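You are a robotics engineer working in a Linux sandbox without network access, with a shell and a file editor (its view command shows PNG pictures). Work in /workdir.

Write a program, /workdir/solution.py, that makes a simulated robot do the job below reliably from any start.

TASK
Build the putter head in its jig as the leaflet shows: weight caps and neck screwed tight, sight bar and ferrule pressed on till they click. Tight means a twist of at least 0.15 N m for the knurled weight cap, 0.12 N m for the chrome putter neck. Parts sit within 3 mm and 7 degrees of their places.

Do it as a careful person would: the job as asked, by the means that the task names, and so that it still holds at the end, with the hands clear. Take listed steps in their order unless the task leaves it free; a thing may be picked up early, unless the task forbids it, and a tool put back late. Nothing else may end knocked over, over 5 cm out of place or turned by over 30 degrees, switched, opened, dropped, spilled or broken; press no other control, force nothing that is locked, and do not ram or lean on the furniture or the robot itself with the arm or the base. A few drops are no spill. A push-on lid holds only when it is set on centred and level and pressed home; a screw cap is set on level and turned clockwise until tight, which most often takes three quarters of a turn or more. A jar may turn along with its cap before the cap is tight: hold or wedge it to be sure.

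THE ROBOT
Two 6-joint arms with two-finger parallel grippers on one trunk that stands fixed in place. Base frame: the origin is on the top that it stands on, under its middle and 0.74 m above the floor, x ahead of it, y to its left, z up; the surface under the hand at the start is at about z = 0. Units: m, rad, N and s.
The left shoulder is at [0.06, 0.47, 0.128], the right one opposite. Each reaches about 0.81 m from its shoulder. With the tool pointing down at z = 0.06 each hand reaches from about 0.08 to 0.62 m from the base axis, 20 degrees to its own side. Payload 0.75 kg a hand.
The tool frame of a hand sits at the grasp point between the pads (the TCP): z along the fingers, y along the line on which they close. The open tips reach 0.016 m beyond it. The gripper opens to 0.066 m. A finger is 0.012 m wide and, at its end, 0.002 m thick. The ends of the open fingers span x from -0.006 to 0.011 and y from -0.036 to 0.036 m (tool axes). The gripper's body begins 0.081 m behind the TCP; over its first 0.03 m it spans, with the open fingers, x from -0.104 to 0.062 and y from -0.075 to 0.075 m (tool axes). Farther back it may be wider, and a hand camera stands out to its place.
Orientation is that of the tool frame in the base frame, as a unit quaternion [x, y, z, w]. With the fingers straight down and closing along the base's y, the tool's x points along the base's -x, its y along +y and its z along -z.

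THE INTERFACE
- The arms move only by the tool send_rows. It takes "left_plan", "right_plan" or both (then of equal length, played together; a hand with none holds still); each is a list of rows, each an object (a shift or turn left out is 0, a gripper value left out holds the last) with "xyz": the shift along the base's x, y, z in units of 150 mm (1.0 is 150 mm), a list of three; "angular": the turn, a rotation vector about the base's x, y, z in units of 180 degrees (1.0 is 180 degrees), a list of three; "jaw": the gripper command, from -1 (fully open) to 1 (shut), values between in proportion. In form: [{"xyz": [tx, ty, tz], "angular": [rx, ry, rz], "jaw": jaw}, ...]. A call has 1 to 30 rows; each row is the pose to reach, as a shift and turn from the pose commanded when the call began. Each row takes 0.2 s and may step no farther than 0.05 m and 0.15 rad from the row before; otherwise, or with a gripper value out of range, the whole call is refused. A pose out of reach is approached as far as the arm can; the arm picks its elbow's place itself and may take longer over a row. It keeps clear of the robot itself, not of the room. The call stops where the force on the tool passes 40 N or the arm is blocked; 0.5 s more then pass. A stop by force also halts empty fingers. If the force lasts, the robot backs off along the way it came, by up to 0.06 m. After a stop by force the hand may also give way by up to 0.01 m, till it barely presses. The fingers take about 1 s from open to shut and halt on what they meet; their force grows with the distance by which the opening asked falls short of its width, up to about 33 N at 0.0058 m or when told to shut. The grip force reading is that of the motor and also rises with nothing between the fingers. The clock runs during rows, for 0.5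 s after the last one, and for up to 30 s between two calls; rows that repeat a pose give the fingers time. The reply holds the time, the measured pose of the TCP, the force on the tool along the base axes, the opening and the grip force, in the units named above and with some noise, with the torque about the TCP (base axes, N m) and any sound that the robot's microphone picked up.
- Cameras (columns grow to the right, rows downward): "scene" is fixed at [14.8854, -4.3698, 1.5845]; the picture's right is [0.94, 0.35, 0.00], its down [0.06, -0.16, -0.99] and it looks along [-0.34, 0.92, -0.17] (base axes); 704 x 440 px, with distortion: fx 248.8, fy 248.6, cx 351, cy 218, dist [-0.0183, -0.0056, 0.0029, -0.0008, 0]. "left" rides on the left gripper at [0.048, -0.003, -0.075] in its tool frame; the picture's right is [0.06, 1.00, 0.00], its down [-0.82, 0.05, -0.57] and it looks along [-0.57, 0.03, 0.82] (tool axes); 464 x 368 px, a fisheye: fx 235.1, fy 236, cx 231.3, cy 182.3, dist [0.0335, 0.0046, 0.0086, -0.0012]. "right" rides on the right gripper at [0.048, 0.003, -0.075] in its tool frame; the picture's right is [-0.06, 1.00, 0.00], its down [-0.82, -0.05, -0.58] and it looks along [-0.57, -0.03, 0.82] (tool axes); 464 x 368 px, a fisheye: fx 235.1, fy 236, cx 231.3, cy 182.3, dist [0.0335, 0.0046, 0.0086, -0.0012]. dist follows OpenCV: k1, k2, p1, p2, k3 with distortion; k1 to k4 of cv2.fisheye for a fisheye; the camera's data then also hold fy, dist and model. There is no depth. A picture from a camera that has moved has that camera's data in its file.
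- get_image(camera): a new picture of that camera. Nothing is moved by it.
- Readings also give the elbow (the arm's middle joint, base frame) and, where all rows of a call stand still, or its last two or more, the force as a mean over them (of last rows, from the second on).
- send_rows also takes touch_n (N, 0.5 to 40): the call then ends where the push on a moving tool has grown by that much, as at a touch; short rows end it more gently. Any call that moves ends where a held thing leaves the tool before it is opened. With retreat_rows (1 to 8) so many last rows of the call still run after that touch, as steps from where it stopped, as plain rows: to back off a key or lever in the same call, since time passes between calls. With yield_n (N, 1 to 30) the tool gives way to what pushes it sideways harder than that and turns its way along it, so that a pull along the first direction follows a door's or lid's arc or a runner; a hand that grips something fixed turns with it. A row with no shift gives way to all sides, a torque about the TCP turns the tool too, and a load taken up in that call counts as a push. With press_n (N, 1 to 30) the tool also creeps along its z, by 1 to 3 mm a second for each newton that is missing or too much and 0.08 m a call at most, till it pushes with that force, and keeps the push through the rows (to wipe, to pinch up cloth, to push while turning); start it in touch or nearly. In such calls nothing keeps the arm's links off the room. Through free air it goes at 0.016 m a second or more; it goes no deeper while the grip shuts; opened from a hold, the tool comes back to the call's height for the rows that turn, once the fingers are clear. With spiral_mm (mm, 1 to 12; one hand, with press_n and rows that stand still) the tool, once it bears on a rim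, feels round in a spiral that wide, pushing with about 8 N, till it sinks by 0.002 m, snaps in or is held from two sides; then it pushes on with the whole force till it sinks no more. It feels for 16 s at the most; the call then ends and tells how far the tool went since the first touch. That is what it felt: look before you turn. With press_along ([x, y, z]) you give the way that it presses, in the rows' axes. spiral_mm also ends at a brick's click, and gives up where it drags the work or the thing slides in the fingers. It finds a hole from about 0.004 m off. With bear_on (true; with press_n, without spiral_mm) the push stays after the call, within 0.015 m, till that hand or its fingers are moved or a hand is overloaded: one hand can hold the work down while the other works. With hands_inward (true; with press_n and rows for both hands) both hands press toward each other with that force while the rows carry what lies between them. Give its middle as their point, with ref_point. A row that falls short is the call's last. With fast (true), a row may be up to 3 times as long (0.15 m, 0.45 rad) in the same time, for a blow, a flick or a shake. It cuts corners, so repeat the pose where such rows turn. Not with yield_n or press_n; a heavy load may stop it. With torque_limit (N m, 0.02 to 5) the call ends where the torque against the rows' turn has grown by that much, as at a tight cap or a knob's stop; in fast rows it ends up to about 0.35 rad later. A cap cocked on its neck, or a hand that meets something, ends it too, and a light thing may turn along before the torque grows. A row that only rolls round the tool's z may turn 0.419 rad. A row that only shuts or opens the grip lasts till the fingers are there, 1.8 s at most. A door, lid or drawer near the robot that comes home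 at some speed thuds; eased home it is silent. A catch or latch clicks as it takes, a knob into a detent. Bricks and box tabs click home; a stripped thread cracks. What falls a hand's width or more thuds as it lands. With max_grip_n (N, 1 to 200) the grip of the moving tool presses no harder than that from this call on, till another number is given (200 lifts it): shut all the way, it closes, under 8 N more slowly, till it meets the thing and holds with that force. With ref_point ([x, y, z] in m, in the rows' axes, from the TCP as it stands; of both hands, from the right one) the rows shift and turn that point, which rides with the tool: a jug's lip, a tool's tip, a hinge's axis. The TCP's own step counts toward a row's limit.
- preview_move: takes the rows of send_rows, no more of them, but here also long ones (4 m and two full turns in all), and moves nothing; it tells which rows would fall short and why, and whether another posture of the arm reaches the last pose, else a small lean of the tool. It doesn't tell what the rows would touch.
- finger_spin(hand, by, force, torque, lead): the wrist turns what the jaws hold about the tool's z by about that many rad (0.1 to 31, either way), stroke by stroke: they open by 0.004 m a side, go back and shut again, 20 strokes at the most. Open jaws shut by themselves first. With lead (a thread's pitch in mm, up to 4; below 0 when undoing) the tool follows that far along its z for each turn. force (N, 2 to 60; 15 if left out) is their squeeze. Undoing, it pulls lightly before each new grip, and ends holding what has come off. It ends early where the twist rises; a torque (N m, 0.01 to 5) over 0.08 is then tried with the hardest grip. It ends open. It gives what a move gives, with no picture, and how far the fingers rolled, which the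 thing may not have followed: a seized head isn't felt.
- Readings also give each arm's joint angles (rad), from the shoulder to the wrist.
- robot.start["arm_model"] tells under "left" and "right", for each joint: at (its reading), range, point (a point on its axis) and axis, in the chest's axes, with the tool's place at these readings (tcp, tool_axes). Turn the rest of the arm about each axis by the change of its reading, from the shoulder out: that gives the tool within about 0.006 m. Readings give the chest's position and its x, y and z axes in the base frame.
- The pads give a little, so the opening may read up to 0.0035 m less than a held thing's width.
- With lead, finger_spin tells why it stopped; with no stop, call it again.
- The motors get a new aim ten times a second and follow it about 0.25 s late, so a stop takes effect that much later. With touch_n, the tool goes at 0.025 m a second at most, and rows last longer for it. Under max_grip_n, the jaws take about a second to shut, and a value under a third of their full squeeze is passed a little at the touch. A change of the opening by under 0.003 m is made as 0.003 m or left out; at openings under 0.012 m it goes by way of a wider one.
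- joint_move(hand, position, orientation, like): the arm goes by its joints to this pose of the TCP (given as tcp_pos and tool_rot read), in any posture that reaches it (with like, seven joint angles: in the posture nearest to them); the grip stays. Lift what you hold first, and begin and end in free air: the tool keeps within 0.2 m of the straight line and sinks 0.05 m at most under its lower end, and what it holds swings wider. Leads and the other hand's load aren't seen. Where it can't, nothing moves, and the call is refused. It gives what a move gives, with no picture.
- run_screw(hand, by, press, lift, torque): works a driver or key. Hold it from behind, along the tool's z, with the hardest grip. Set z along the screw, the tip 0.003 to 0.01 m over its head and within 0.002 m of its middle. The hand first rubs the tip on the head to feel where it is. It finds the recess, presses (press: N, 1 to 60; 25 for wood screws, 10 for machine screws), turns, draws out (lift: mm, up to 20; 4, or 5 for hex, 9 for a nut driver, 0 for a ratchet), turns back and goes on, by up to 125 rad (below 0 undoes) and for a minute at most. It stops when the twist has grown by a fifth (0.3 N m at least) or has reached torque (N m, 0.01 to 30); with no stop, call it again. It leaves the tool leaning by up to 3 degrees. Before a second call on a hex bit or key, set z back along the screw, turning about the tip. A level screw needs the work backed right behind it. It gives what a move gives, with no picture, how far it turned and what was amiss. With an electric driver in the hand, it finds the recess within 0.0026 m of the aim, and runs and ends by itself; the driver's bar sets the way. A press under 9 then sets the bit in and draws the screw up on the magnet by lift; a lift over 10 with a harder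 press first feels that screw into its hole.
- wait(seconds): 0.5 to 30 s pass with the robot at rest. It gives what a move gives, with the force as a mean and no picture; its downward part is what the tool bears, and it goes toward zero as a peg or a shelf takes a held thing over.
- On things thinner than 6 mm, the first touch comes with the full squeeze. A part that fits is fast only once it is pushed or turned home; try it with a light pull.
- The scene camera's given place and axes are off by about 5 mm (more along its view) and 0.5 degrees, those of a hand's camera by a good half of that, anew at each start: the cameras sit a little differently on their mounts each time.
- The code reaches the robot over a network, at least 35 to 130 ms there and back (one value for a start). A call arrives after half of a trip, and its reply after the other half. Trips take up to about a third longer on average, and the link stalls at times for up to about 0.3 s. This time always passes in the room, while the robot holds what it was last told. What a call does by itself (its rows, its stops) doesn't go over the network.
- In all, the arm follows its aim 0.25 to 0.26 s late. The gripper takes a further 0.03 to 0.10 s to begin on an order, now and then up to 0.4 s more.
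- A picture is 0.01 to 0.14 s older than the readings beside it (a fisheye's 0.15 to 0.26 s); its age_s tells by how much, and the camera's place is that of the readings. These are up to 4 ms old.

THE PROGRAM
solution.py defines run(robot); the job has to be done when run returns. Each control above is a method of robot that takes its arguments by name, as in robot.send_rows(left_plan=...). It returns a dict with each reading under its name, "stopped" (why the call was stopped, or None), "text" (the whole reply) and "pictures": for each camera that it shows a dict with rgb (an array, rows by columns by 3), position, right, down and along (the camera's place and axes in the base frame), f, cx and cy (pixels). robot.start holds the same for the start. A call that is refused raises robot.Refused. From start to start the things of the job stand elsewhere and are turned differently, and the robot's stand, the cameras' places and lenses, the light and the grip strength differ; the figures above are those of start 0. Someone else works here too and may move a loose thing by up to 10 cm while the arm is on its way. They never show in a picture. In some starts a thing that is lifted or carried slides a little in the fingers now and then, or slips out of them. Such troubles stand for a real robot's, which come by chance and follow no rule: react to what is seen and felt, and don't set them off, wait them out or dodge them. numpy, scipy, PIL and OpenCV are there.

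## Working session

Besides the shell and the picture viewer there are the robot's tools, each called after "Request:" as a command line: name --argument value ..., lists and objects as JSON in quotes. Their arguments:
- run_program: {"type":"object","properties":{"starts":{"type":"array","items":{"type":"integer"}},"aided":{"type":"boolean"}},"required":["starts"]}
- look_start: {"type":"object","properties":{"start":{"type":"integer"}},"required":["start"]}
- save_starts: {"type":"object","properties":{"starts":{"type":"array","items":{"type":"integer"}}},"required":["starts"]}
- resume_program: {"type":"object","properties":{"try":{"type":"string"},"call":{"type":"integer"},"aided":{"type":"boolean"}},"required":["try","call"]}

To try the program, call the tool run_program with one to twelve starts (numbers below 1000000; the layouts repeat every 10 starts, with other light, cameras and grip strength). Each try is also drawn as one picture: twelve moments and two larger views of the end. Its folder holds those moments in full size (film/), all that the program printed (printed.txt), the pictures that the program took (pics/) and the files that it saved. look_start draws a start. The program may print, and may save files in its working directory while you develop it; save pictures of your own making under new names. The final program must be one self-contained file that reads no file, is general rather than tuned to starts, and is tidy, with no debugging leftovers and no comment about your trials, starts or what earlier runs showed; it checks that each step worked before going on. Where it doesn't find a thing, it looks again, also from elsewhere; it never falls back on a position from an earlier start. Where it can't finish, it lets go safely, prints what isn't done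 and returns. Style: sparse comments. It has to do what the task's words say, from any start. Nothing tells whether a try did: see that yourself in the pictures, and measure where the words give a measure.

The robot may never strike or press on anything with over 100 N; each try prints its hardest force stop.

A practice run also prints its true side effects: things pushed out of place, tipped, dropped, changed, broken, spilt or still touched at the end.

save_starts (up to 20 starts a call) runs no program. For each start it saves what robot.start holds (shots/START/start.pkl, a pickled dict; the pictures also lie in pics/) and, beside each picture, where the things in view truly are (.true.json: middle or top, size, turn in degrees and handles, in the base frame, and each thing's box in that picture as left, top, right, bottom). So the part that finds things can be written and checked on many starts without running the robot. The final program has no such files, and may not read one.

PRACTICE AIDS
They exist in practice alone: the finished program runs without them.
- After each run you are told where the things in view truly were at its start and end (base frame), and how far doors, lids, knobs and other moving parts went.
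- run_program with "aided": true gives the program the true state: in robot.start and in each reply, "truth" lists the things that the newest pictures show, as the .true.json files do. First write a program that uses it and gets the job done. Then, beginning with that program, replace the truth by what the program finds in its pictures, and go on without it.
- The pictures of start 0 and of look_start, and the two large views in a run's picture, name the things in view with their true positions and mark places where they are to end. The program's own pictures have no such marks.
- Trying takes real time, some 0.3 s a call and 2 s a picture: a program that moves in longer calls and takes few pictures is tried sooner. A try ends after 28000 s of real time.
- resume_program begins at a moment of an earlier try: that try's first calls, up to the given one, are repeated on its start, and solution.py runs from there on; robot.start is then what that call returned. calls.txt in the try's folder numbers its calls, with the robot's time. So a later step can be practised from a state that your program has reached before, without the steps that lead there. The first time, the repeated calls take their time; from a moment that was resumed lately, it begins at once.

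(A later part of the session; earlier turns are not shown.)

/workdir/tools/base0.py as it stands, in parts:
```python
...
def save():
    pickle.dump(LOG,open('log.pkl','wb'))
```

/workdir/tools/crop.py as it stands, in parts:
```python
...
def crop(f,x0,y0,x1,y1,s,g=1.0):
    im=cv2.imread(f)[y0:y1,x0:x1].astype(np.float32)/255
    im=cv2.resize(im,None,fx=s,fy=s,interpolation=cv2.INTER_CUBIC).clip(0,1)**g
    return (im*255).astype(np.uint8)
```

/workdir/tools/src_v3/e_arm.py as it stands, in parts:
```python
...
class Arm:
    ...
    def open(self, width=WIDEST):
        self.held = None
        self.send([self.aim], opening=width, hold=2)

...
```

```bash
cd /workdir && cat src/b_models.py; cat tools/build.py tools/devtail.py tools/x_drop.py tools/calls.py tools/dig.py; ls runs/018_start100/pics
```

```text
# ---------------------------------------------------------------- the kit (mm; +y is the putter's rear)

TABLE, WOOD, STEEL, BASE = (88, 130, 105), (210, 175, 122), (198, 204, 211), (74, 73, 73)
NYLON, WHITE, BLACK, HOLE = (245, 245, 236), (250, 250, 244), (66, 66, 72), (26, 26, 30)
BLUE, ORANGE, RED, DARK_RED = (52, 110, 205), (238, 128, 48), (205, 45, 45), (105, 14, 18)
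BRASS, GREY, FINGER, JET = (138, 106, 40), (122, 120, 120), (40, 43, 42), (36, 34, 36)
CHROME, MIRROR = (110, 110, 113), (-1, -1, -1)
VAGUE = ("leaflet", "knuckle", "mast", "base")
ROUND = ("brass ring", "red ring", "weight cap", "neck", "ferrule")
GLOSSY = (*ROUND, "face insert")

JIG_TOP, BAR_TOP, WING_TOP, PLATE_THICK = 14.0, 20.0, 4.0, 6.0
STUD_X, STUD_Y, STUD_TOP = 39.0, 32.1, 27.0
PIN_X, PIN_Y, PIN_TOP, NECK_STUD_TOP = 45.0, -34.0, 27.0, 35.0
POCKET_Y, SLOT_Y = -34.6, -45.85
CAP_TOP, NECK_SHOULDER, NECK_TOP, FERRULE_TOP = 10.8, 42.3, 62.0, 15.0


def jig_solids():
    solids = [box(-98.6, 98.6, -78, 78, 0, 2.5, BASE), box(-79.85, 79.85, -74.75, 74.75, 2.5, 13.1, STEEL)]
    blocks = [(rect(37, 53.1, -54.5, -45), rect(37, 53.1, -54.5, -48.5)), (rect(31, 47.1, 54.9, 64.8), rect(31, 47.1, 58.6, 64.8))]
    blocks += [(rect(56.6, 65.7, y - 8.1, y + 8.1), rect(59.4, 65.7, y - 8.1, y + 8.1)) for y in (-29.9, 25)]
    for s in (1, -1):
        for foot, top in blocks:
            foot, top = mirrored(foot, s), mirrored(top, s)
            solids += [slab(foot, 13.1, 19, NYLON), slab(foot, 19, 22.3, NYLON, top)]
        solids.append(Cylinder(s * 14.8, 35, 3.8, 13.1, 19.1, NYLON))
    return solids


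def frame_solids():
    slot, pocket, top = (SLOT_Y - 2.45, SLOT_Y + 2.45), (POCKET_Y - 5.5, POCKET_Y + 5.5), BAR_TOP + 0.4
    solids = [box(-33.7, 33.7, slot[1], pocket[0], 0, top, BLACK), box(-33.7, 33.7, pocket[1], -25.3, 0, top, BLACK),
              box(-33.7, 33.7, -50, slot[1], 0, 3, BLACK), box(-22, 22, -25.3, 3, 0, WING_TOP, BLACK),
              box(-6.7, 6.7, -25.3, 42.5, 0, BAR_TOP - 0.15, BLACK), box(-20.7, 20.7, *pocket, 0, BAR_TOP - 5, HOLE)]
    for s in (1, -1):
        solids += [slab(mirrored(outline, s), 0, top, BLACK) for outline in (
            rect(33.7, 56, -50, -25.3), rect(29.3, 33.7, -50, slot[0]), rect(20.7, 33.7, *pocket))]
        solids += [slab(mirrored(tongue(22, 56, -25.3, 50, 13, 13), s), 0, WING_TOP, BLACK),
                   Cylinder(s * STUD_X, STUD_Y, 3, WING_TOP, STUD_TOP - 0.9, GREY),
                   Cylinder(s * PIN_X, PIN_Y, 3, BAR_TOP, (NECK_STUD_TOP if s > 0 else PIN_TOP) - 0.9, GREY)]
    return solids


def plate_solids():
    solids = [box(-56, 56, -9, 9, 0, PLATE_THICK, WHITE), slab(tongue(-17, 17, 9, 79, 8, 8), 0, PLATE_THICK, WHITE)]
    for s in (1, -1):
        solids += [Cylinder(s * PIN_X, 0, 3.45, 1, PLATE_THICK + 0.05, (110, 100, 85)),
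                   box(s * 6.7 - 1.3, s * 6.7 + 1.3, 19, 71, PLATE_THICK, 8.4, WHITE)]
    return solids


def ring_solids(colour):
    return [Cylinder(0, 0, 12.75, 0, 8, colour, MIRROR), Cylinder(0, 0, 4.0, 7, 8.05, MIRROR)]


def cap_solids():
    return [Cylinder(0, 0, 11.9, 0, CAP_TOP, GREY, MIRROR, 11.5), Cylinder(0, 0, 3.4, -0.05, 1, HOLE)]


def neck_solids():
    hexagon = [(9.2 * np.sin(a), 9.2 * np.cos(a)) for a in np.arange(6) * np.pi / 3]
    return [slab(hexagon, 0, 12, CHROME, wall=MIRROR), Cylinder(0, 0, 8, 12, NECK_SHOULDER, CHROME, MIRROR, 6.1),
            Cylinder(0, 0, 3.95, NECK_SHOULDER, NECK_TOP - 0.5, CHROME, MIRROR)]


def finger_solids(s):
    def section(x0, x1, y0, y1, z):
        return [(x, s * y, z) for x, y in rect(x0, x1, y0, y1)]
    finger = [Prism(section(-2.2, 7.7, 0, 1.7, 16.15), section(-18.8, 17, 4.5, 21.4, -30), FINGER)]
    knuckle = [Prism(section(-27, 16, 4, 28, -30), section(-45, 16, 8, 50, -72), FINGER),
               box(10, 27.5, *sorted((6 * s, 30 * s)), -66, -41, FINGER)]
    return finger, knuckle


class Kit:
    """Everything on the table, each part where the kit holds it."""

    def __init__(self):
        self.jig = Body("jig", jig_solids())
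        self.frame = Body("frame", frame_solids())
        self.board = Body("peg board", [box(-115, 115, -87.5, 87.5, 0, 8, WOOD)]
                          + [Cylinder(x, y, 2.5, 8, 15, WOOD) for x in (-90, -30, 30, 90) for y in (-57.5, 2.5)])
        self.rest = Body("plate rest", [box(-50, 50, -95, 95, 0, 8, WOOD), box(-42.4, 42.4, -84, -66, 8, 16, WOOD)])
        self.leaflet = Body("leaflet", [slab(rect(-210, 210, -97, 97), 0, 265, WHITE, rect(-210, 210, 43, 47))])

        def on_board(name, solids, x, y, yaw=0):
            return Body(name, solids, at_mm(x, y, 8, yaw), self.board)
        self.brass = [on_board("brass ring", ring_solids(BRASS), x, -57.5) for x in (-30, -90)]
        self.red = [on_board("red ring", ring_solids(DARK_RED), x, -57.5) for x in (90, 30)]
        self.caps = [on_board("weight cap", cap_solids(), x, 2.5) for x in (-90, -30)]
        self.neck = on_board("neck", neck_solids(), 30, 2.5)
        self.ferrule = on_board("ferrule", [Cylinder(0, 0, 6.6, 0, FERRULE_TOP, JET, MIRROR)], 90, 2.5)
        self.damper = on_board("damper", [box(-19.8, 19.8, -4.8, 4.8, 0.5, 13.6, BLUE)], -55, 62.5)
        self.bar = on_board("sight bar", [box(-5, 5, -26.9, 26.9, 0, 10.1, RED), box(-1.2, 1.2, -25, 25, 9, 10.2, WHITE)], 50, 62.5, 90)
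        self.insert = Body("face insert", [box(-32.9, 32.9, -1.85, 1.85, 0, 23, ORANGE)], at_mm(0, -75, 8), self.rest)
        self.plate = Body("crown plate", plate_solids(), at_mm(0, -25, 16.3), self.rest)
        self.stands = [self.jig, self.frame, self.board, self.rest]
        self.bodies = self.stands + [*self.brass, *self.red, *self.caps, self.neck, self.ferrule, self.damper, self.bar,
                                     self.insert, self.plate]

    def family(self, body):
        return [b for b in self.bodies if b.rides_on(body)]
"""build.py dev|final [last=N] [resume=RUN:START:STEP] [extra.py ...]"""
import sys,glob,pickle,base64
mode=sys.argv[1] if len(sys.argv)>1 else 'dev'
opt=dict(a.split('=') for a in sys.argv[2:] if '=' in a)
s=''.join(open(f).read() for f in sorted(glob.glob('/workdir/src/*.py')))
if mode=='final':
    s=''.join(l for l in s.splitlines(True) if not l.rstrip().endswith('# dev'))
else:
    s+=open('/workdir/tools/devtail.py').read()
    s+=f"\nLAST = {opt.get('last',99)}\nRESUME = None\n"
    if 'resume' in opt:
        r,st,k=opt['resume'].split(':')
        c=pickle.load(open(f'/workdir/runs/{int(r):03d}_start{st}/log.pkl','rb'))['ckpt'][int(k)]
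        s+=f"RESUME = pickle.loads(base64.b64decode({base64.b64encode(pickle.dumps(c))!r}))\n";print('resume at call',c['call'])
    s+=''.join(open(a).read() for a in sys.argv[2:] if '=' not in a)
compile(s,'solution.py','exec')
open('/workdir/solution.py','w').write(s);print(len(s.splitlines()),'lines')


import pickle, time, traceback, base64
np.set_printoptions(suppress=True, linewidth=200, precision=2)
CALLS, SNAPS, CELL, CKPT, TRUTH = [], [], [], {}, []
SKIP, BUDGET, SHOTS = False, 1500, []


class Spent(BaseException):
    pass


def show(T):
    flip = T[2, 2] < 0
    S = T @ pose(R=DOWN) if flip else T
    return "(%.1f %.1f %.1f y%.1f t%.1f)" % (*(T[:3, 3] / MM), yaw_of(S) / DEG, tilt_of(S) / DEG)


def show6(d):
    return "[%.2f %.2f %.2f | %.2f %.2f %.2f]" % (*(d[:3] / MM), *(d[3:] / DEG))


LOG = open("notes.txt", "w")


def note(*a):
    print("#%d" % len(CALLS), *[("%.2f" % x if isinstance(x, (float, np.floating)) else [round(float(y), 2) for y in x] if isinstance(x, list) else x) for x in a], file=LOG, flush=True)


KEY = {"frame": "frame", "face insert": "insert", "damper": "damper", "brass ring": "brass", "red ring": "red weight", "weight cap": "cap",
       "crown plate": "crown", "sight bar": "sight", "neck": "neck", "ferrule": "ferrule", "peg board": "board", "plate rest": "rest"}


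def truth_of(body):
    c = [t for t in TRUTH if KEY.get(body.name, "?") in t["name"]]
    if not c:
        return "no truth"
    t = min(c, key=lambda t: norm(np.array(t["centre"]) - body.middle()))
    return "true %s yaw %s tilt %s, est-true %s" % (np.array(t["centre"]) / MM, t["yaw"], t["tilt"], ((body.middle() - t["centre"]) / MM).round(1))


def snap(arm, tag):
    c = CELL[0]
    n = max(i for i, k in enumerate(CALLS) if k[0] == "get_image") + 1
    SNAPS.append(dict(n=n, side=arm.side, tag=tag, cam=arm.camera.T.copy(), tool=arm.tool.T.copy(), width=arm.width, q=arm.q.copy(), truth=list(TRUTH),
                      bodies=[b.world().copy() for b in c.kit.bodies + [c.kit.leaflet]], held=c.kit.bodies.index(arm.held) if arm.held else None))
    if TRUTH and CURRENT:
        note("  truth", tag, show(CURRENT[0].world()), truth_of(CURRENT[0]))


class Recorder:
    def __init__(self, robot):
        self.robot, self.start, self.Refused = robot, robot.start, robot.Refused

    def __getattr__(self, name):
        def call(**k):
            if len(CALLS) > BUDGET:
                raise Spent()
            r = getattr(self.robot, name)(**k)
            CALLS.append((name, k, {a: b for a, b in r.items() if a != "pictures"}))
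            if r.get("truth"):
                TRUTH[:] = r["truth"]["things"] if isinstance(r["truth"], dict) else r["truth"]
            extra = [l for l in r["text"].split("\n") if not l.startswith(("time", "left", "right", "chest", "head ", "stops so far")) or "out of reach" in l]
            if name != "get_image" and (extra or r["stopped"]):
                note("REPLY", name, r["stopped"], "|", " / ".join(extra))
            return r
        return call


real_run, real_init, real_install, real_prepare = run, Cell.__init__, Job.install, Job.prepare
CURRENT, DONE = [], []
ARM_STATE = ("offset", "shift", "slack", "aim", "parked")


def init(self, robot):
    CELL.append(self)
    if RESUME:
        now, robot.start = robot.start, RESUME["start"]
    real_init(self, robot)
    if RESUME:
        robot.start = now


def state(job):
    B = job.kit.bodies + [job.kit.leaflet]
    start = dict(job.robot.start if not RESUME else RESUME["start"])
    start["pictures"] = {k: {a: b for a, b in p.items() if a != "rgb"} for k, p in start["pictures"].items()}
    start.pop("truth", None)
    return dict(start=start, bodies=[(b.T.copy(), B.index(b.parent) if b.parent in B else None) for b in B], P=job.bearings.P.copy(),
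                arms=[({k: np.copy(getattr(a, k)) for k in ARM_STATE}, a.camera.T.copy()) for a in job.arms],
                missing=[B.index(b) for b in job.missing], done=len(DONE), call=len(CALLS) + (RESUME["call"] if RESUME else 0))


def prepare(job):
    if not RESUME:
        return real_prepare(job)
    B = job.kit.bodies + [job.kit.leaflet]
    for b, (T, p) in zip(B, RESUME["bodies"]):
        b.T, b.parent = T, None if p is None else B[p]
    job.bearings.P, job.missing = RESUME["P"], {B[k] for k in RESUME["missing"]}
    for a, (s, cam) in zip(job.arms, RESUME["arms"]):
        for k in ARM_STATE:
            setattr(a, k, s[k] if s[k].ndim else bool(s[k]))
        a.camera.T = cam
        if a.side + "_tcp_pos" in job.robot.start:
            a.read(job.robot.start)


def install(job, seat):
    if RESUME and len(DONE) < RESUME["done"] or len(DONE) >= LAST:
        return DONE.append(None)
    CKPT[len(DONE)] = state(job)
    pickle.dump(dict(calls=CALLS, snaps=SNAPS, start=job.robot.start, ckpt=CKPT), open("log.pkl", "wb"))
    CURRENT[:] = [seat.part]
    n = len(CALLS)
    note("=== STEP", len(DONE), seat.part.name)
    try:
        real_install(job, seat)
        DONE.append("%s:%d" % (seat.part.name[:5], len(CALLS) - n))
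    except (Failed, job.robot.Refused) as e:
        note("STEP FAILED", seat.part.name, e)
        DONE.append("%s:FAILED" % seat.part.name[:5])
        if not SKIP or seat.part is job.kit.frame:
            raise


Cell.__init__, Job.install, Job.prepare = init, install, prepare


def run(robot):
    t = time.process_time()
    try:
        real_run(Recorder(robot))
    except (Exception, Spent):
        note(traceback.format_exc())
        print(traceback.format_exc()[-400:])
    pickle.dump(dict(calls=CALLS, snaps=SNAPS, start=robot.start, ckpt=CKPT, shots=SHOTS), open("log.pkl", "wb"))
    print(*[d for d in DONE if d], "calls", len(CALLS), "pics", sum(c[0] == "get_image" for c in CALLS), "cpu %.0f" % (time.process_time() - t))

# dev test: drop each part once on its way, then let the normal code recover
BUDGET, SKIP = 2600, True
RNG, DROPPED = [], set()
TUMBLE, ONLY = 0.65, None
real_enter, real_screw, real_find = Job.enter, Job.screw, Cell.find


def enter(job, arm, seat):
    part = arm.held
    if not RNG:
        RNG.append(np.random.default_rng(int(abs(job.robot.start["left_tcp_pos"][0] * 1e4 + job.robot.start["right_tcp_pos"][1] * 1e6))))
    rng = RNG[0]
    if part in DROPPED or part is job.kit.insert or ONLY and part.name not in ONLY:
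        return real_enter(job, arm, seat)
    DROPPED.add(part)
    goal = raised(seat.world(), seat.entry + 0.02) @ inv(part.T)
    path = job.route(arm, arm.angles(arm.reachable(goal)))
    path = path[:rng.integers(2, len(path) + 1)]
    if rng.random() < TUMBLE and part.name not in ("frame", "crown plate"):
        arm.follow(path)
        for _ in range(30):
            a = rng.random() * 2 * np.pi
            axis = part.world()[:3, 0 if part is job.kit.damper else 1] * np.sign(a - np.pi) if part.name not in ROUND else np.array([np.cos(a), np.sin(a), 0])
            T = pose(arm.tool.T[:3, 3] + UP * 0.004 * _, rot(axis * rng.uniform(55, 70) * DEG) @ arm.tool.T[:3, :3])
            q = arm.angles(T)
            if q is not None and q[4] > 0.3 and abs(q[5]) < 2.8 and arm.room(q, WIDEST, job.obstacles(part)).min() > 0.012:
                job.travel(arm, T)
                break
        note("DROP tumbled", part.name, show(part.world()))
        arm.open(min(WIDEST, arm.width + 0.012))
        job.robot.wait(seconds=1)
    else:
        arm.follow(path[:-1])
        note("DROP plain", part.name, show(part.world()))
        w = min(WIDEST, arm.width + 0.008)
        arm.held = None
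        arm.follow(path[-1:], opening=w)
    raise Lost("dropped on purpose")


Job.enter = enter
"""calls.py RUN:START a b : joint angles, tcp, force per call"""
import sys,pickle,glob,numpy as np
np.set_printoptions(suppress=True,linewidth=200,precision=1)
r,s=sys.argv[1].split(':');L=pickle.load(open(f'/workdir/runs/{int(r):03d}_start{s}/log.pkl','rb'))['calls']
for n in range(int(sys.argv[2]),int(sys.argv[3])+1):
    name,k,rep=L[n-1]
    if name!='send_rows': print(n,name);continue
    side='left' if 'left_plan' in k else 'right';rows=k[side+'_plan'];e=rows[-1]
    print(n,side[0],len(rows),'cmd',np.array(e['xyz'])*150,np.array(e['angular'])*180,'jaw',None if 'jaw' not in e else round((1-e['jaw'])*33,1),'| tcp',np.array(rep[side+'_tcp_pos'])*1e3,'q6 %.2f'%rep[side+'_joint angles'][-1],'w %.1f'%(rep[side+'_gripper_width']*1e3),'F',np.array(rep[side+'_ft_force']),'Tz %.2f'%rep[side+'_wrist_torque'][2],'STOP' if rep['stopped'] else '',rep.get('heard') or '')
"""dig.py RUN:START [step ...]: digest of drops and troubles"""
import sys,re,glob
r,s=sys.argv[1].split(':');steps=[int(a) for a in sys.argv[2:]]
step=-1;n=0;last=''
for l in open(glob.glob(f'/workdir/runs/{int(r):03d}_start{s}/notes.txt')[0]):
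    l=l.rstrip()
    m=re.search(r'=== STEP (\d+)',l)
    if m: step=int(m[1]);n=0
    if steps and step not in steps: continue
    body=l.split(' ',1)[-1]
    if m: print(l)
    elif body.startswith('DROP'): print(' '.join(l.split()[:3]))
    elif body.startswith('find'): last=l.split()[0]+' find '+re.sub(r'^find \D+','',body);last=re.sub(r' \(-?[\d.]+ -?[\d.]+ -?[\d.]+ y-?[\d.]+',' (',last)
    elif 'truth find' in l: print(last,re.sub(r'.*true \[','[',l.replace('est-true [','err ')).replace('  ',' '))
    elif body.startswith('plan'):
        t=re.search(r'(\(.*?\)) (\w+) lean (\S+) w (\S+) (\w+) \((\S+) (\S+) .*?\) \((\S+) (\S+)',body)
        if t[5]=='False': print(l.split()[0],'plan',t[1],t[2],'lean',t[3],'w',t[4],'to',t[8],t[9])
    elif body.startswith('TROUBLE') and 'purpose' not in l:
        n+=1
        if n<=5: print(l.split()[0],'T',re.sub(r'.*?(Lost|Failed|Refused)',r'\1',l)[:90])
    elif 'STEP FAILED' in l or 'Error' in l: print(l[:120])
798_right.json
798_right.png
800_right.json
800_right.png
802_right.json
802_right.png
804_right.json
804_right.png
806_right.json
806_right.png
808_right.json
808_right.png
810_right.json
810_right.png
812_right.json
812_right.png
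814_right.json
814_right.png
816_right.json
816_right.png
818_right.json
818_right.png
820_right.json
820_right.png
822_right.json
822_right.png
```

```bash
cd /workdir && python3 - <<'E'
from PIL import Image
import glob
fs=sorted(glob.glob('runs/018_start100/pics/*_right.png'))
ims=[Image.open(f).crop((110,90,370,330)).resize((390,360)) for f in fs[:12]]
W=Image.new('RGB',(390*4,360*3))
for k,i in enumerate(ims): W.paste(i,(390*(k%4),360*(k//4)))
W.save('view/a.png')
E
cat runs/018_start100/printed.txt | head -30; python3 tools/calls.py 17:100 728 745; python3 tools/calls.py 17:110 676 688;  python3 tools/calls.py 17:102 712 740
```

```text
[401.7 -79.3  59.2] 2.581 0.0251 [4.9, 6.1, 1.2] [-0.1, 0.02, -0.1]
[401.9 -79.6  58.3] 2.332 0.0251 [5.7, 6.5, 0.6] [-0.04, 0.03, -0.07]
[401.9 -79.5  58.2] 2.086 0.0251 [5.5, 5.5, 1.2] [-0.08, 0.0, -0.06]
[401.9 -79.5  58.1] 1.834 0.0251 [3.7, 3.3, 1.1] [0.04, -0.02, -0.1]
[400.8 -80.3  58.4] 1.588 0.0251 [-0.4, -2.0, -1.1] [0.06, -0.07, -0.11]
[401.4 -80.1  58.6] 1.335 0.0251 [2.8, 4.3, -0.3] [-0.05, 0.04, -0.13]
[401.3 -80.1  58.7] 1.089 0.0251 [3.3, 3.2, 0.3] [-0.09, 0.05, -0.1]
[401.1 -80.3  58.7] 0.838 0.0251 [1.3, 1.1, -0.1] [-0.08, 0.03, -0.07]
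[401.6 -79.6  58.4] 0.593 0.0251 [4.1, 4.6, -0.1] [0.01, -0.06, -0.1]
[401.1 -80.   58.5] 0.339 0.0251 [-0.5, -0.4, -1.1] [0.03, -0.06, -0.08]
[401.2 -79.9  58.5] 0.093 0.0251 [3.1, 4.8, 0.7] [-0.11, 0.05, -0.1]
[401.1 -80.   58.5] -0.162 0.0251 [4.9, 4.5, -0.3] [-0.04, 0.07, -0.09]
728 r 4 cmd [ 0. -0. -0.] [ -1.    0.1 -17.2] jaw None | tcp [401.9 -79.4  60.5] q6 0.76 w 15.1 F [4.2 4.  6.9] Tz 0.11  
729 r 4 cmd [ 0. -0. -0.] [ -1.    0.1 -17.2] jaw None | tcp [401.9 -79.4  60.5] q6 1.05 w 15.1 F [-0.5 -0.7  3. ] Tz 0.10  
730 r 4 cmd [ 0. -0. -0.] [ -1.    0.1 -17.2] jaw None | tcp [401.9 -79.5  60.4] q6 1.36 w 15.1 F [-1.  -1.4  4. ] Tz 0.13  
731 r 4 cmd [-0. -0.  0.] [ -1.    0.1 -17.2] jaw None | tcp [401.9 -79.5  60.4] q6 1.66 w 15.1 F [ 0.1 -0.5  3.7] Tz 0.10  
732 r 4 cmd [-0. -0.  0.] [ -1.    0.1 -17.2] jaw None | tcp [401.9 -79.5  60.3] q6 1.96 w 15.1 F [-2.7 -2.6  2.6] Tz 0.08  
733 r 4 cmd [-0. -0.  0.] [ -1.    0.1 -17.2] jaw None | tcp [401.7 -79.7  60.3] q6 2.25 w 15.1 F [-1.1 -1.   3.9] Tz 0.11  
734 r 4 cmd [-0. -0.  0.] [ -1.    0.1 -17.2] jaw None | tcp [401.7 -79.7  60.3] q6 2.56 w 15.1 F [-0.2 -0.7  3.7] Tz 0.11  
735 r 3 cmd [-0. -0.  0.] [-0.5  0.  -8.2] jaw None | tcp [401.3 -79.9  60.1] q6 2.70 w 15.1 F [0.7 0.6 5.4] Tz 0.13  
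736 r 2 cmd [0.9 1.4 6.6] [ 0.8 -0.8  0.2] jaw None | tcp [401.3 -79.9  60.1] q6 2.70 w 15.1 F [3.1 3.1 2. ] Tz 0.01  
737 r 3 cmd [0. 0. 0.] [-0. -0. -0.] jaw 25.1 | tcp [401.4 -79.7  60. ] q6 2.70 w 25.1 F [3.1 3.4 1.4] Tz 0.02  
738 r 24 cmd [-0.   0.3 -0.1] [  6.7  -3.2 164.4] jaw None | tcp [383.2 -75.4  62.8] q6 -0.15 w 23.8 F [-11.7  -7.5  10.6] Tz -0.44  
739 r 20 cmd [-0.1 -0.2 -0. ] [  5.5  -2.7 135.6] jaw None | tcp [382. -75.  64.] q6 -0.22 w 24.6 F [0.6 0.3 0.9] Tz 0.00 STOP 
740 r 2 cmd [2.  0.9 1.9] [ 0.4 -0.5 -0. ] jaw None | tcp [381.8 -76.   64.1] q6 -0.21 w 24.6 F [-6.8 -8.7 -1.3] Tz -0.02  
741 r 3 cmd [0. 0. 0.] [-0. -0. -0.] jaw 32.6 | tcp [380.1 -75.5  64.1] q6 -0.21 w 32.4 F [-2.5 -2.2  1.8] Tz -0.04  
742 r 4 cmd [-0.8  1.  26.1] [ 0.5 -0.5 -0.5] jaw None | tcp [387.8 -80.6  76.1] q6 -0.20 w 33.2 F [ 1.2 -2.  -5.2] Tz 0.01  
743 r 15 cmd [14.4 -2.5  7.9] [-0.6 -1.1 -3.8] jaw 66.0 | tcp [398.8 -72.1 106.5] q6 -0.14 w 65.9 F [1.1 1.3 3.4] Tz -0.01  
744 get_image
745 r 5 cmd [  3.9  -3.5 -27. ] [-1.1  0.6  0.1] jaw None | tcp [402.2 -75.   79.5] q6 -0.15 w 65.9 F [ 0.  -0.2  1.9] Tz -0.07  
676 r 4 cmd [ 0. -0. -0.] [ -0.8   0.1 -17.2] jaw None | tcp [401.7 -81.2  58.5] q6 1.66 w 15.0 F [-0.8 -1.2  4.2] Tz 0.06  
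677 r 4 cmd [-0. -0.  0.] [ -0.8   0.1 -17.2] jaw None | tcp [401.4 -81.3  58.5] q6 1.96 w 15.0 F [-5.5 -6.3  3.2] Tz 0.13  
678 r 4 cmd [-0. -0.  0.] [ -0.8   0.1 -17.2] jaw None | tcp [401.1 -81.4  58.5] q6 2.26 w 15.0 F [-5.5 -6.   2.8] Tz 0.10  
679 r 4 cmd [-0. -0.  0.] [ -0.8   0.1 -17.2] jaw None | tcp [400.8 -81.4  58.4] q6 2.56 w 15.0 F [-4.5 -5.9  4.1] Tz 0.10  
680 r 3 cmd [-0. -0.  0.] [-0.4  0.  -7.5] jaw None | tcp [400.7 -81.4  58.4] q6 2.68 w 15.0 F [2.1 0.5 7.4] Tz 0.09  
681 r 2 cmd [1.8 0.7 6.6] [ 0.6 -0.7  0.4] jaw None | tcp [400.7 -81.3  58.4] q6 2.69 w 15.0 F [3.2 3.  3. ] Tz 0.12  
682 r 3 cmd [0. 0. 0.] [-0.  0. -0.] jaw 25.0 | tcp [401.2 -80.9  58.2] q6 2.69 w 24.9 F [2.9 3.4 1.7] Tz -0.03  
683 r 24 cmd [ 0.5  0.7 -0.2] [  5.5  -2.4 164.3] jaw None | tcp [380.9 -78.   59.9] q6 -0.16 w 23.7 F [-10.6  -5.7  12.4] Tz -0.38  
684 r 20 cmd [-0.  -0.1 -0. ] [  4.3  -2.2 135.7] jaw None | tcp [382.7 -75.3  59. ] q6 -2.53 w 25.5 F [-13.1  -8.    4.3] Tz -0.43  
685 r 4 cmd [22.8 -3.6 -6.1] [ 0.3 -2.1 -0.4] jaw None | tcp [381.5 -74.5  56.5] q6 -2.54 w 25.5 F [-2.7 -2.  -0.5] Tz -0.05 STOP 
686 r 2 cmd [-4.4 -0.7 -1.4] [-0.5  0.9 -0. ] jaw None | tcp [379.5 -76.   55.5] q6 -2.54 w 24.9 F [-3.1 -3.7 -0.8] Tz 0.03  
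687 r 3 cmd [0. 0. 0.] [-0. -0.  0.] jaw 32.9 | tcp [379.5 -75.9  55.5] q6 -2.54 w 33.0 F [-1.  -2.4 -1.4] Tz 0.06  
688 r 5 cmd [-1.  -0.2 33.9] [ 0.5 -0.2 -0.1] jaw None | tcp [378.  -77.5  76.7] q6 -2.54 w 33.0 F [ 2.1  0.2 -3.5] Tz 0.06  
712 r 4 cmd [-0. -0.  0.] [  0.6  -0.9 -17.2] jaw None | tcp [ 206.5 -177.6   58.8] q6 1.36 w 15.1 F [1.5 0.4 5. ] Tz 0.09  
713 r 4 cmd [-0. -0.  0.] [  0.6  -0.9 -17.2] jaw None | tcp [ 206.5 -177.7   58.8] q6 1.67 w 15.1 F [ 0.9 -0.5  3.9] Tz 0.08  
714 r 4 cmd [-0. -0. -0.] [  0.6  -0.9 -17.2] jaw None | tcp [ 206.4 -177.8   58.7] q6 1.96 w 15.1 F [2.1 0.7 1.3] Tz 0.10  
715 r 4 cmd [-0. -0. -0.] [  0.6  -0.9 -17.2] jaw None | tcp [ 206.3 -177.9   58.7] q6 2.26 w 15.1 F [1.8 0.4 1.5] Tz 0.11  
716 r 4 cmd [-0.  0. -0.] [  0.6  -0.9 -17.2] jaw None | tcp [ 206.2 -177.9   58.6] q6 2.56 w 15.1 F [1.4 1.  4.3] Tz 0.07  
717 r 3 cmd [-0.  0. -0.] [ 0.2 -0.4 -7.4] jaw None | tcp [ 206.2 -177.9   58.6] q6 2.69 w 15.1 F [ 0.8 -2.   5.5] Tz 0.12  
718 r 2 cmd [1.4 1.7 2.7] [ 0.8 -1.1  0.3] jaw None | tcp [ 206.2 -177.8   58.6] q6 2.71 w 15.1 F [2.3 5.6 4.6] Tz 0.05  
719 r 3 cmd [0. 0. 0.] [0. 0. 0.] jaw 25.1 | tcp [ 205.9 -179.2   57.6] q6 2.71 w 24.9 F [2.6 3.5 1. ] Tz 0.04  
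720 r 24 cmd [-0.2 -1.4 -1.3] [ -9.7   6.4 164. ] jaw None | tcp [ 222.1 -174.6   65.1] q6 -0.16 w 23.8 F [9.6 7.8 6.6] Tz -0.08  
721 r 20 cmd [-0. -0. -0.] [ -8.7   5.7 135.3] jaw None | tcp [ 192.5 -164.4   66.7] q6 -2.52 w 22.7 F [-9.6  7.7 14.7] Tz -0.36  
722 r 4 cmd [ 11.9 -19.1 -15. ] [-3.4  2.1 -0.4] jaw None | tcp [ 190.8 -163.5   66.7] q6 -2.56 w 24.6 F [-1.1  0.  -0.8] Tz 0.02 STOP 
723 r 2 cmd [-2.1  0.2 -0.7] [-0.   0.3  0.1] jaw None | tcp [ 190.2 -163.7   66.7] q6 -2.56 w 24.9 F [-1.7 -0.8 -2.4] Tz -0.04  
724 r 3 cmd [0. 0. 0.] [0. 0. 0.] jaw 32.9 | tcp [ 186.1 -161.7   66.5] q6 -2.56 w 28.8 F [-1.8  2.3 -2.4] Tz -0.01  
725 r 4 cmd [-2.8  4.  19.4] [ 0.9 -0.  -0.2] jaw None | tcp [ 185.1 -165.5   75.3] q6 -2.56 w 29.4 F [ 0.4 -0.9 -9.2] Tz 0.04  
726 r 24 cmd [15.2 -9.7 51.8] [  1.9  -0.  -95.3] jaw 66.0 | tcp [ 201.1 -173.   132.3] q6 -0.94 w 29.4 F [-2.7 -6.  -5.8] Tz 0.12  
727 r 17 cmd [  5.1  -7.5 -35.2] [  1.1  -1.5 -62.1] jaw 66.0 | tcp [ 207.6 -177.3  103. ] q6 0.13 w 29.7 F [ 1.2  0.9 -0.6] Tz 0.08  
728 get_image
729 r 2 cmd [-0.3  2.8  5.2] [ 0.8 -0.3  0.4] jaw None | tcp [ 206.9 -178.9  102.9] q6 0.13 w 29.7 F [-0.8 -4.3 -5.9] Tz 0.09  
730 r 3 cmd [0. 0. 0.] [0. 0. 0.] jaw 37.7 | tcp [ 206.7 -177.9  103. ] q6 0.13 w 29.7 F [-1.9 -1.6 -5. ] Tz 0.02  
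731 r 3 cmd [ 0.1  1.5 10.4] [ 0.6 -0.1 -0.1] jaw None | tcp [ 206.1 -176.9  107.3] q6 0.13 w 29.7 F [-0.3 -0.4 -8.3] Tz -0.05  
732 r 11 cmd [  0.2  -2.5 -13.8] [-0.6  0.2  0.1] jaw 66.0 | tcp [ 208.8 -174.4  104.9] q6 0.13 w 29.7 F [ 0.1 -0.1  0. ] Tz 0.08  
733 get_image
734 r 2 cmd [0.5 3.2 5.4] [ 0.9 -0.3  0.1] jaw None | tcp [ 208.4 -174.7  104.3] q6 0.13 w 29.7 F [ 0.1  0.8 -4.1] Tz 0.04  
735 r 3 cmd [0. 0. 0.] [0. 0. 0.] jaw 37.7 | tcp [ 207.9 -174.2  104.7] q6 0.13 w 29.7 F [-0.1 -0.3 -5.4] Tz -0.01  
736 r 3 cmd [ 0.2  2.3 10.3] [ 0.9 -0.1 -0.2] jaw None | tcp [ 207.7 -174.9  107.7] q6 0.13 w 29.7 F [ 0.2  1.1 -7.9] Tz 0.06  
737 r 12 cmd [ -1.5  -5.5 -15. ] [-1.7  0.4 -0.1] jaw 66.0 | tcp [ 207.8 -176.2  106.4] q6 0.14 w 29.7 F [ 1.3  0.3 -0.6] Tz 0.06  
738 get_image
739 r 2 cmd [0.6 1.9 6.3] [ 1.  -0.4 -0.1] jaw None | tcp [ 207.2 -176.7  105.9] q6 0.14 w 29.7 F [ 1.3  0.6 -4.3] Tz 0.03  
740 r 3 cmd [0. 0. 0.] [0. 0. 0.] jaw 37.7 | tcp [ 207.1 -176.8  106.2] q6 0.14 w 29.7 F [ 0.3 -0.6 -4.4] Tz 0.11  
```

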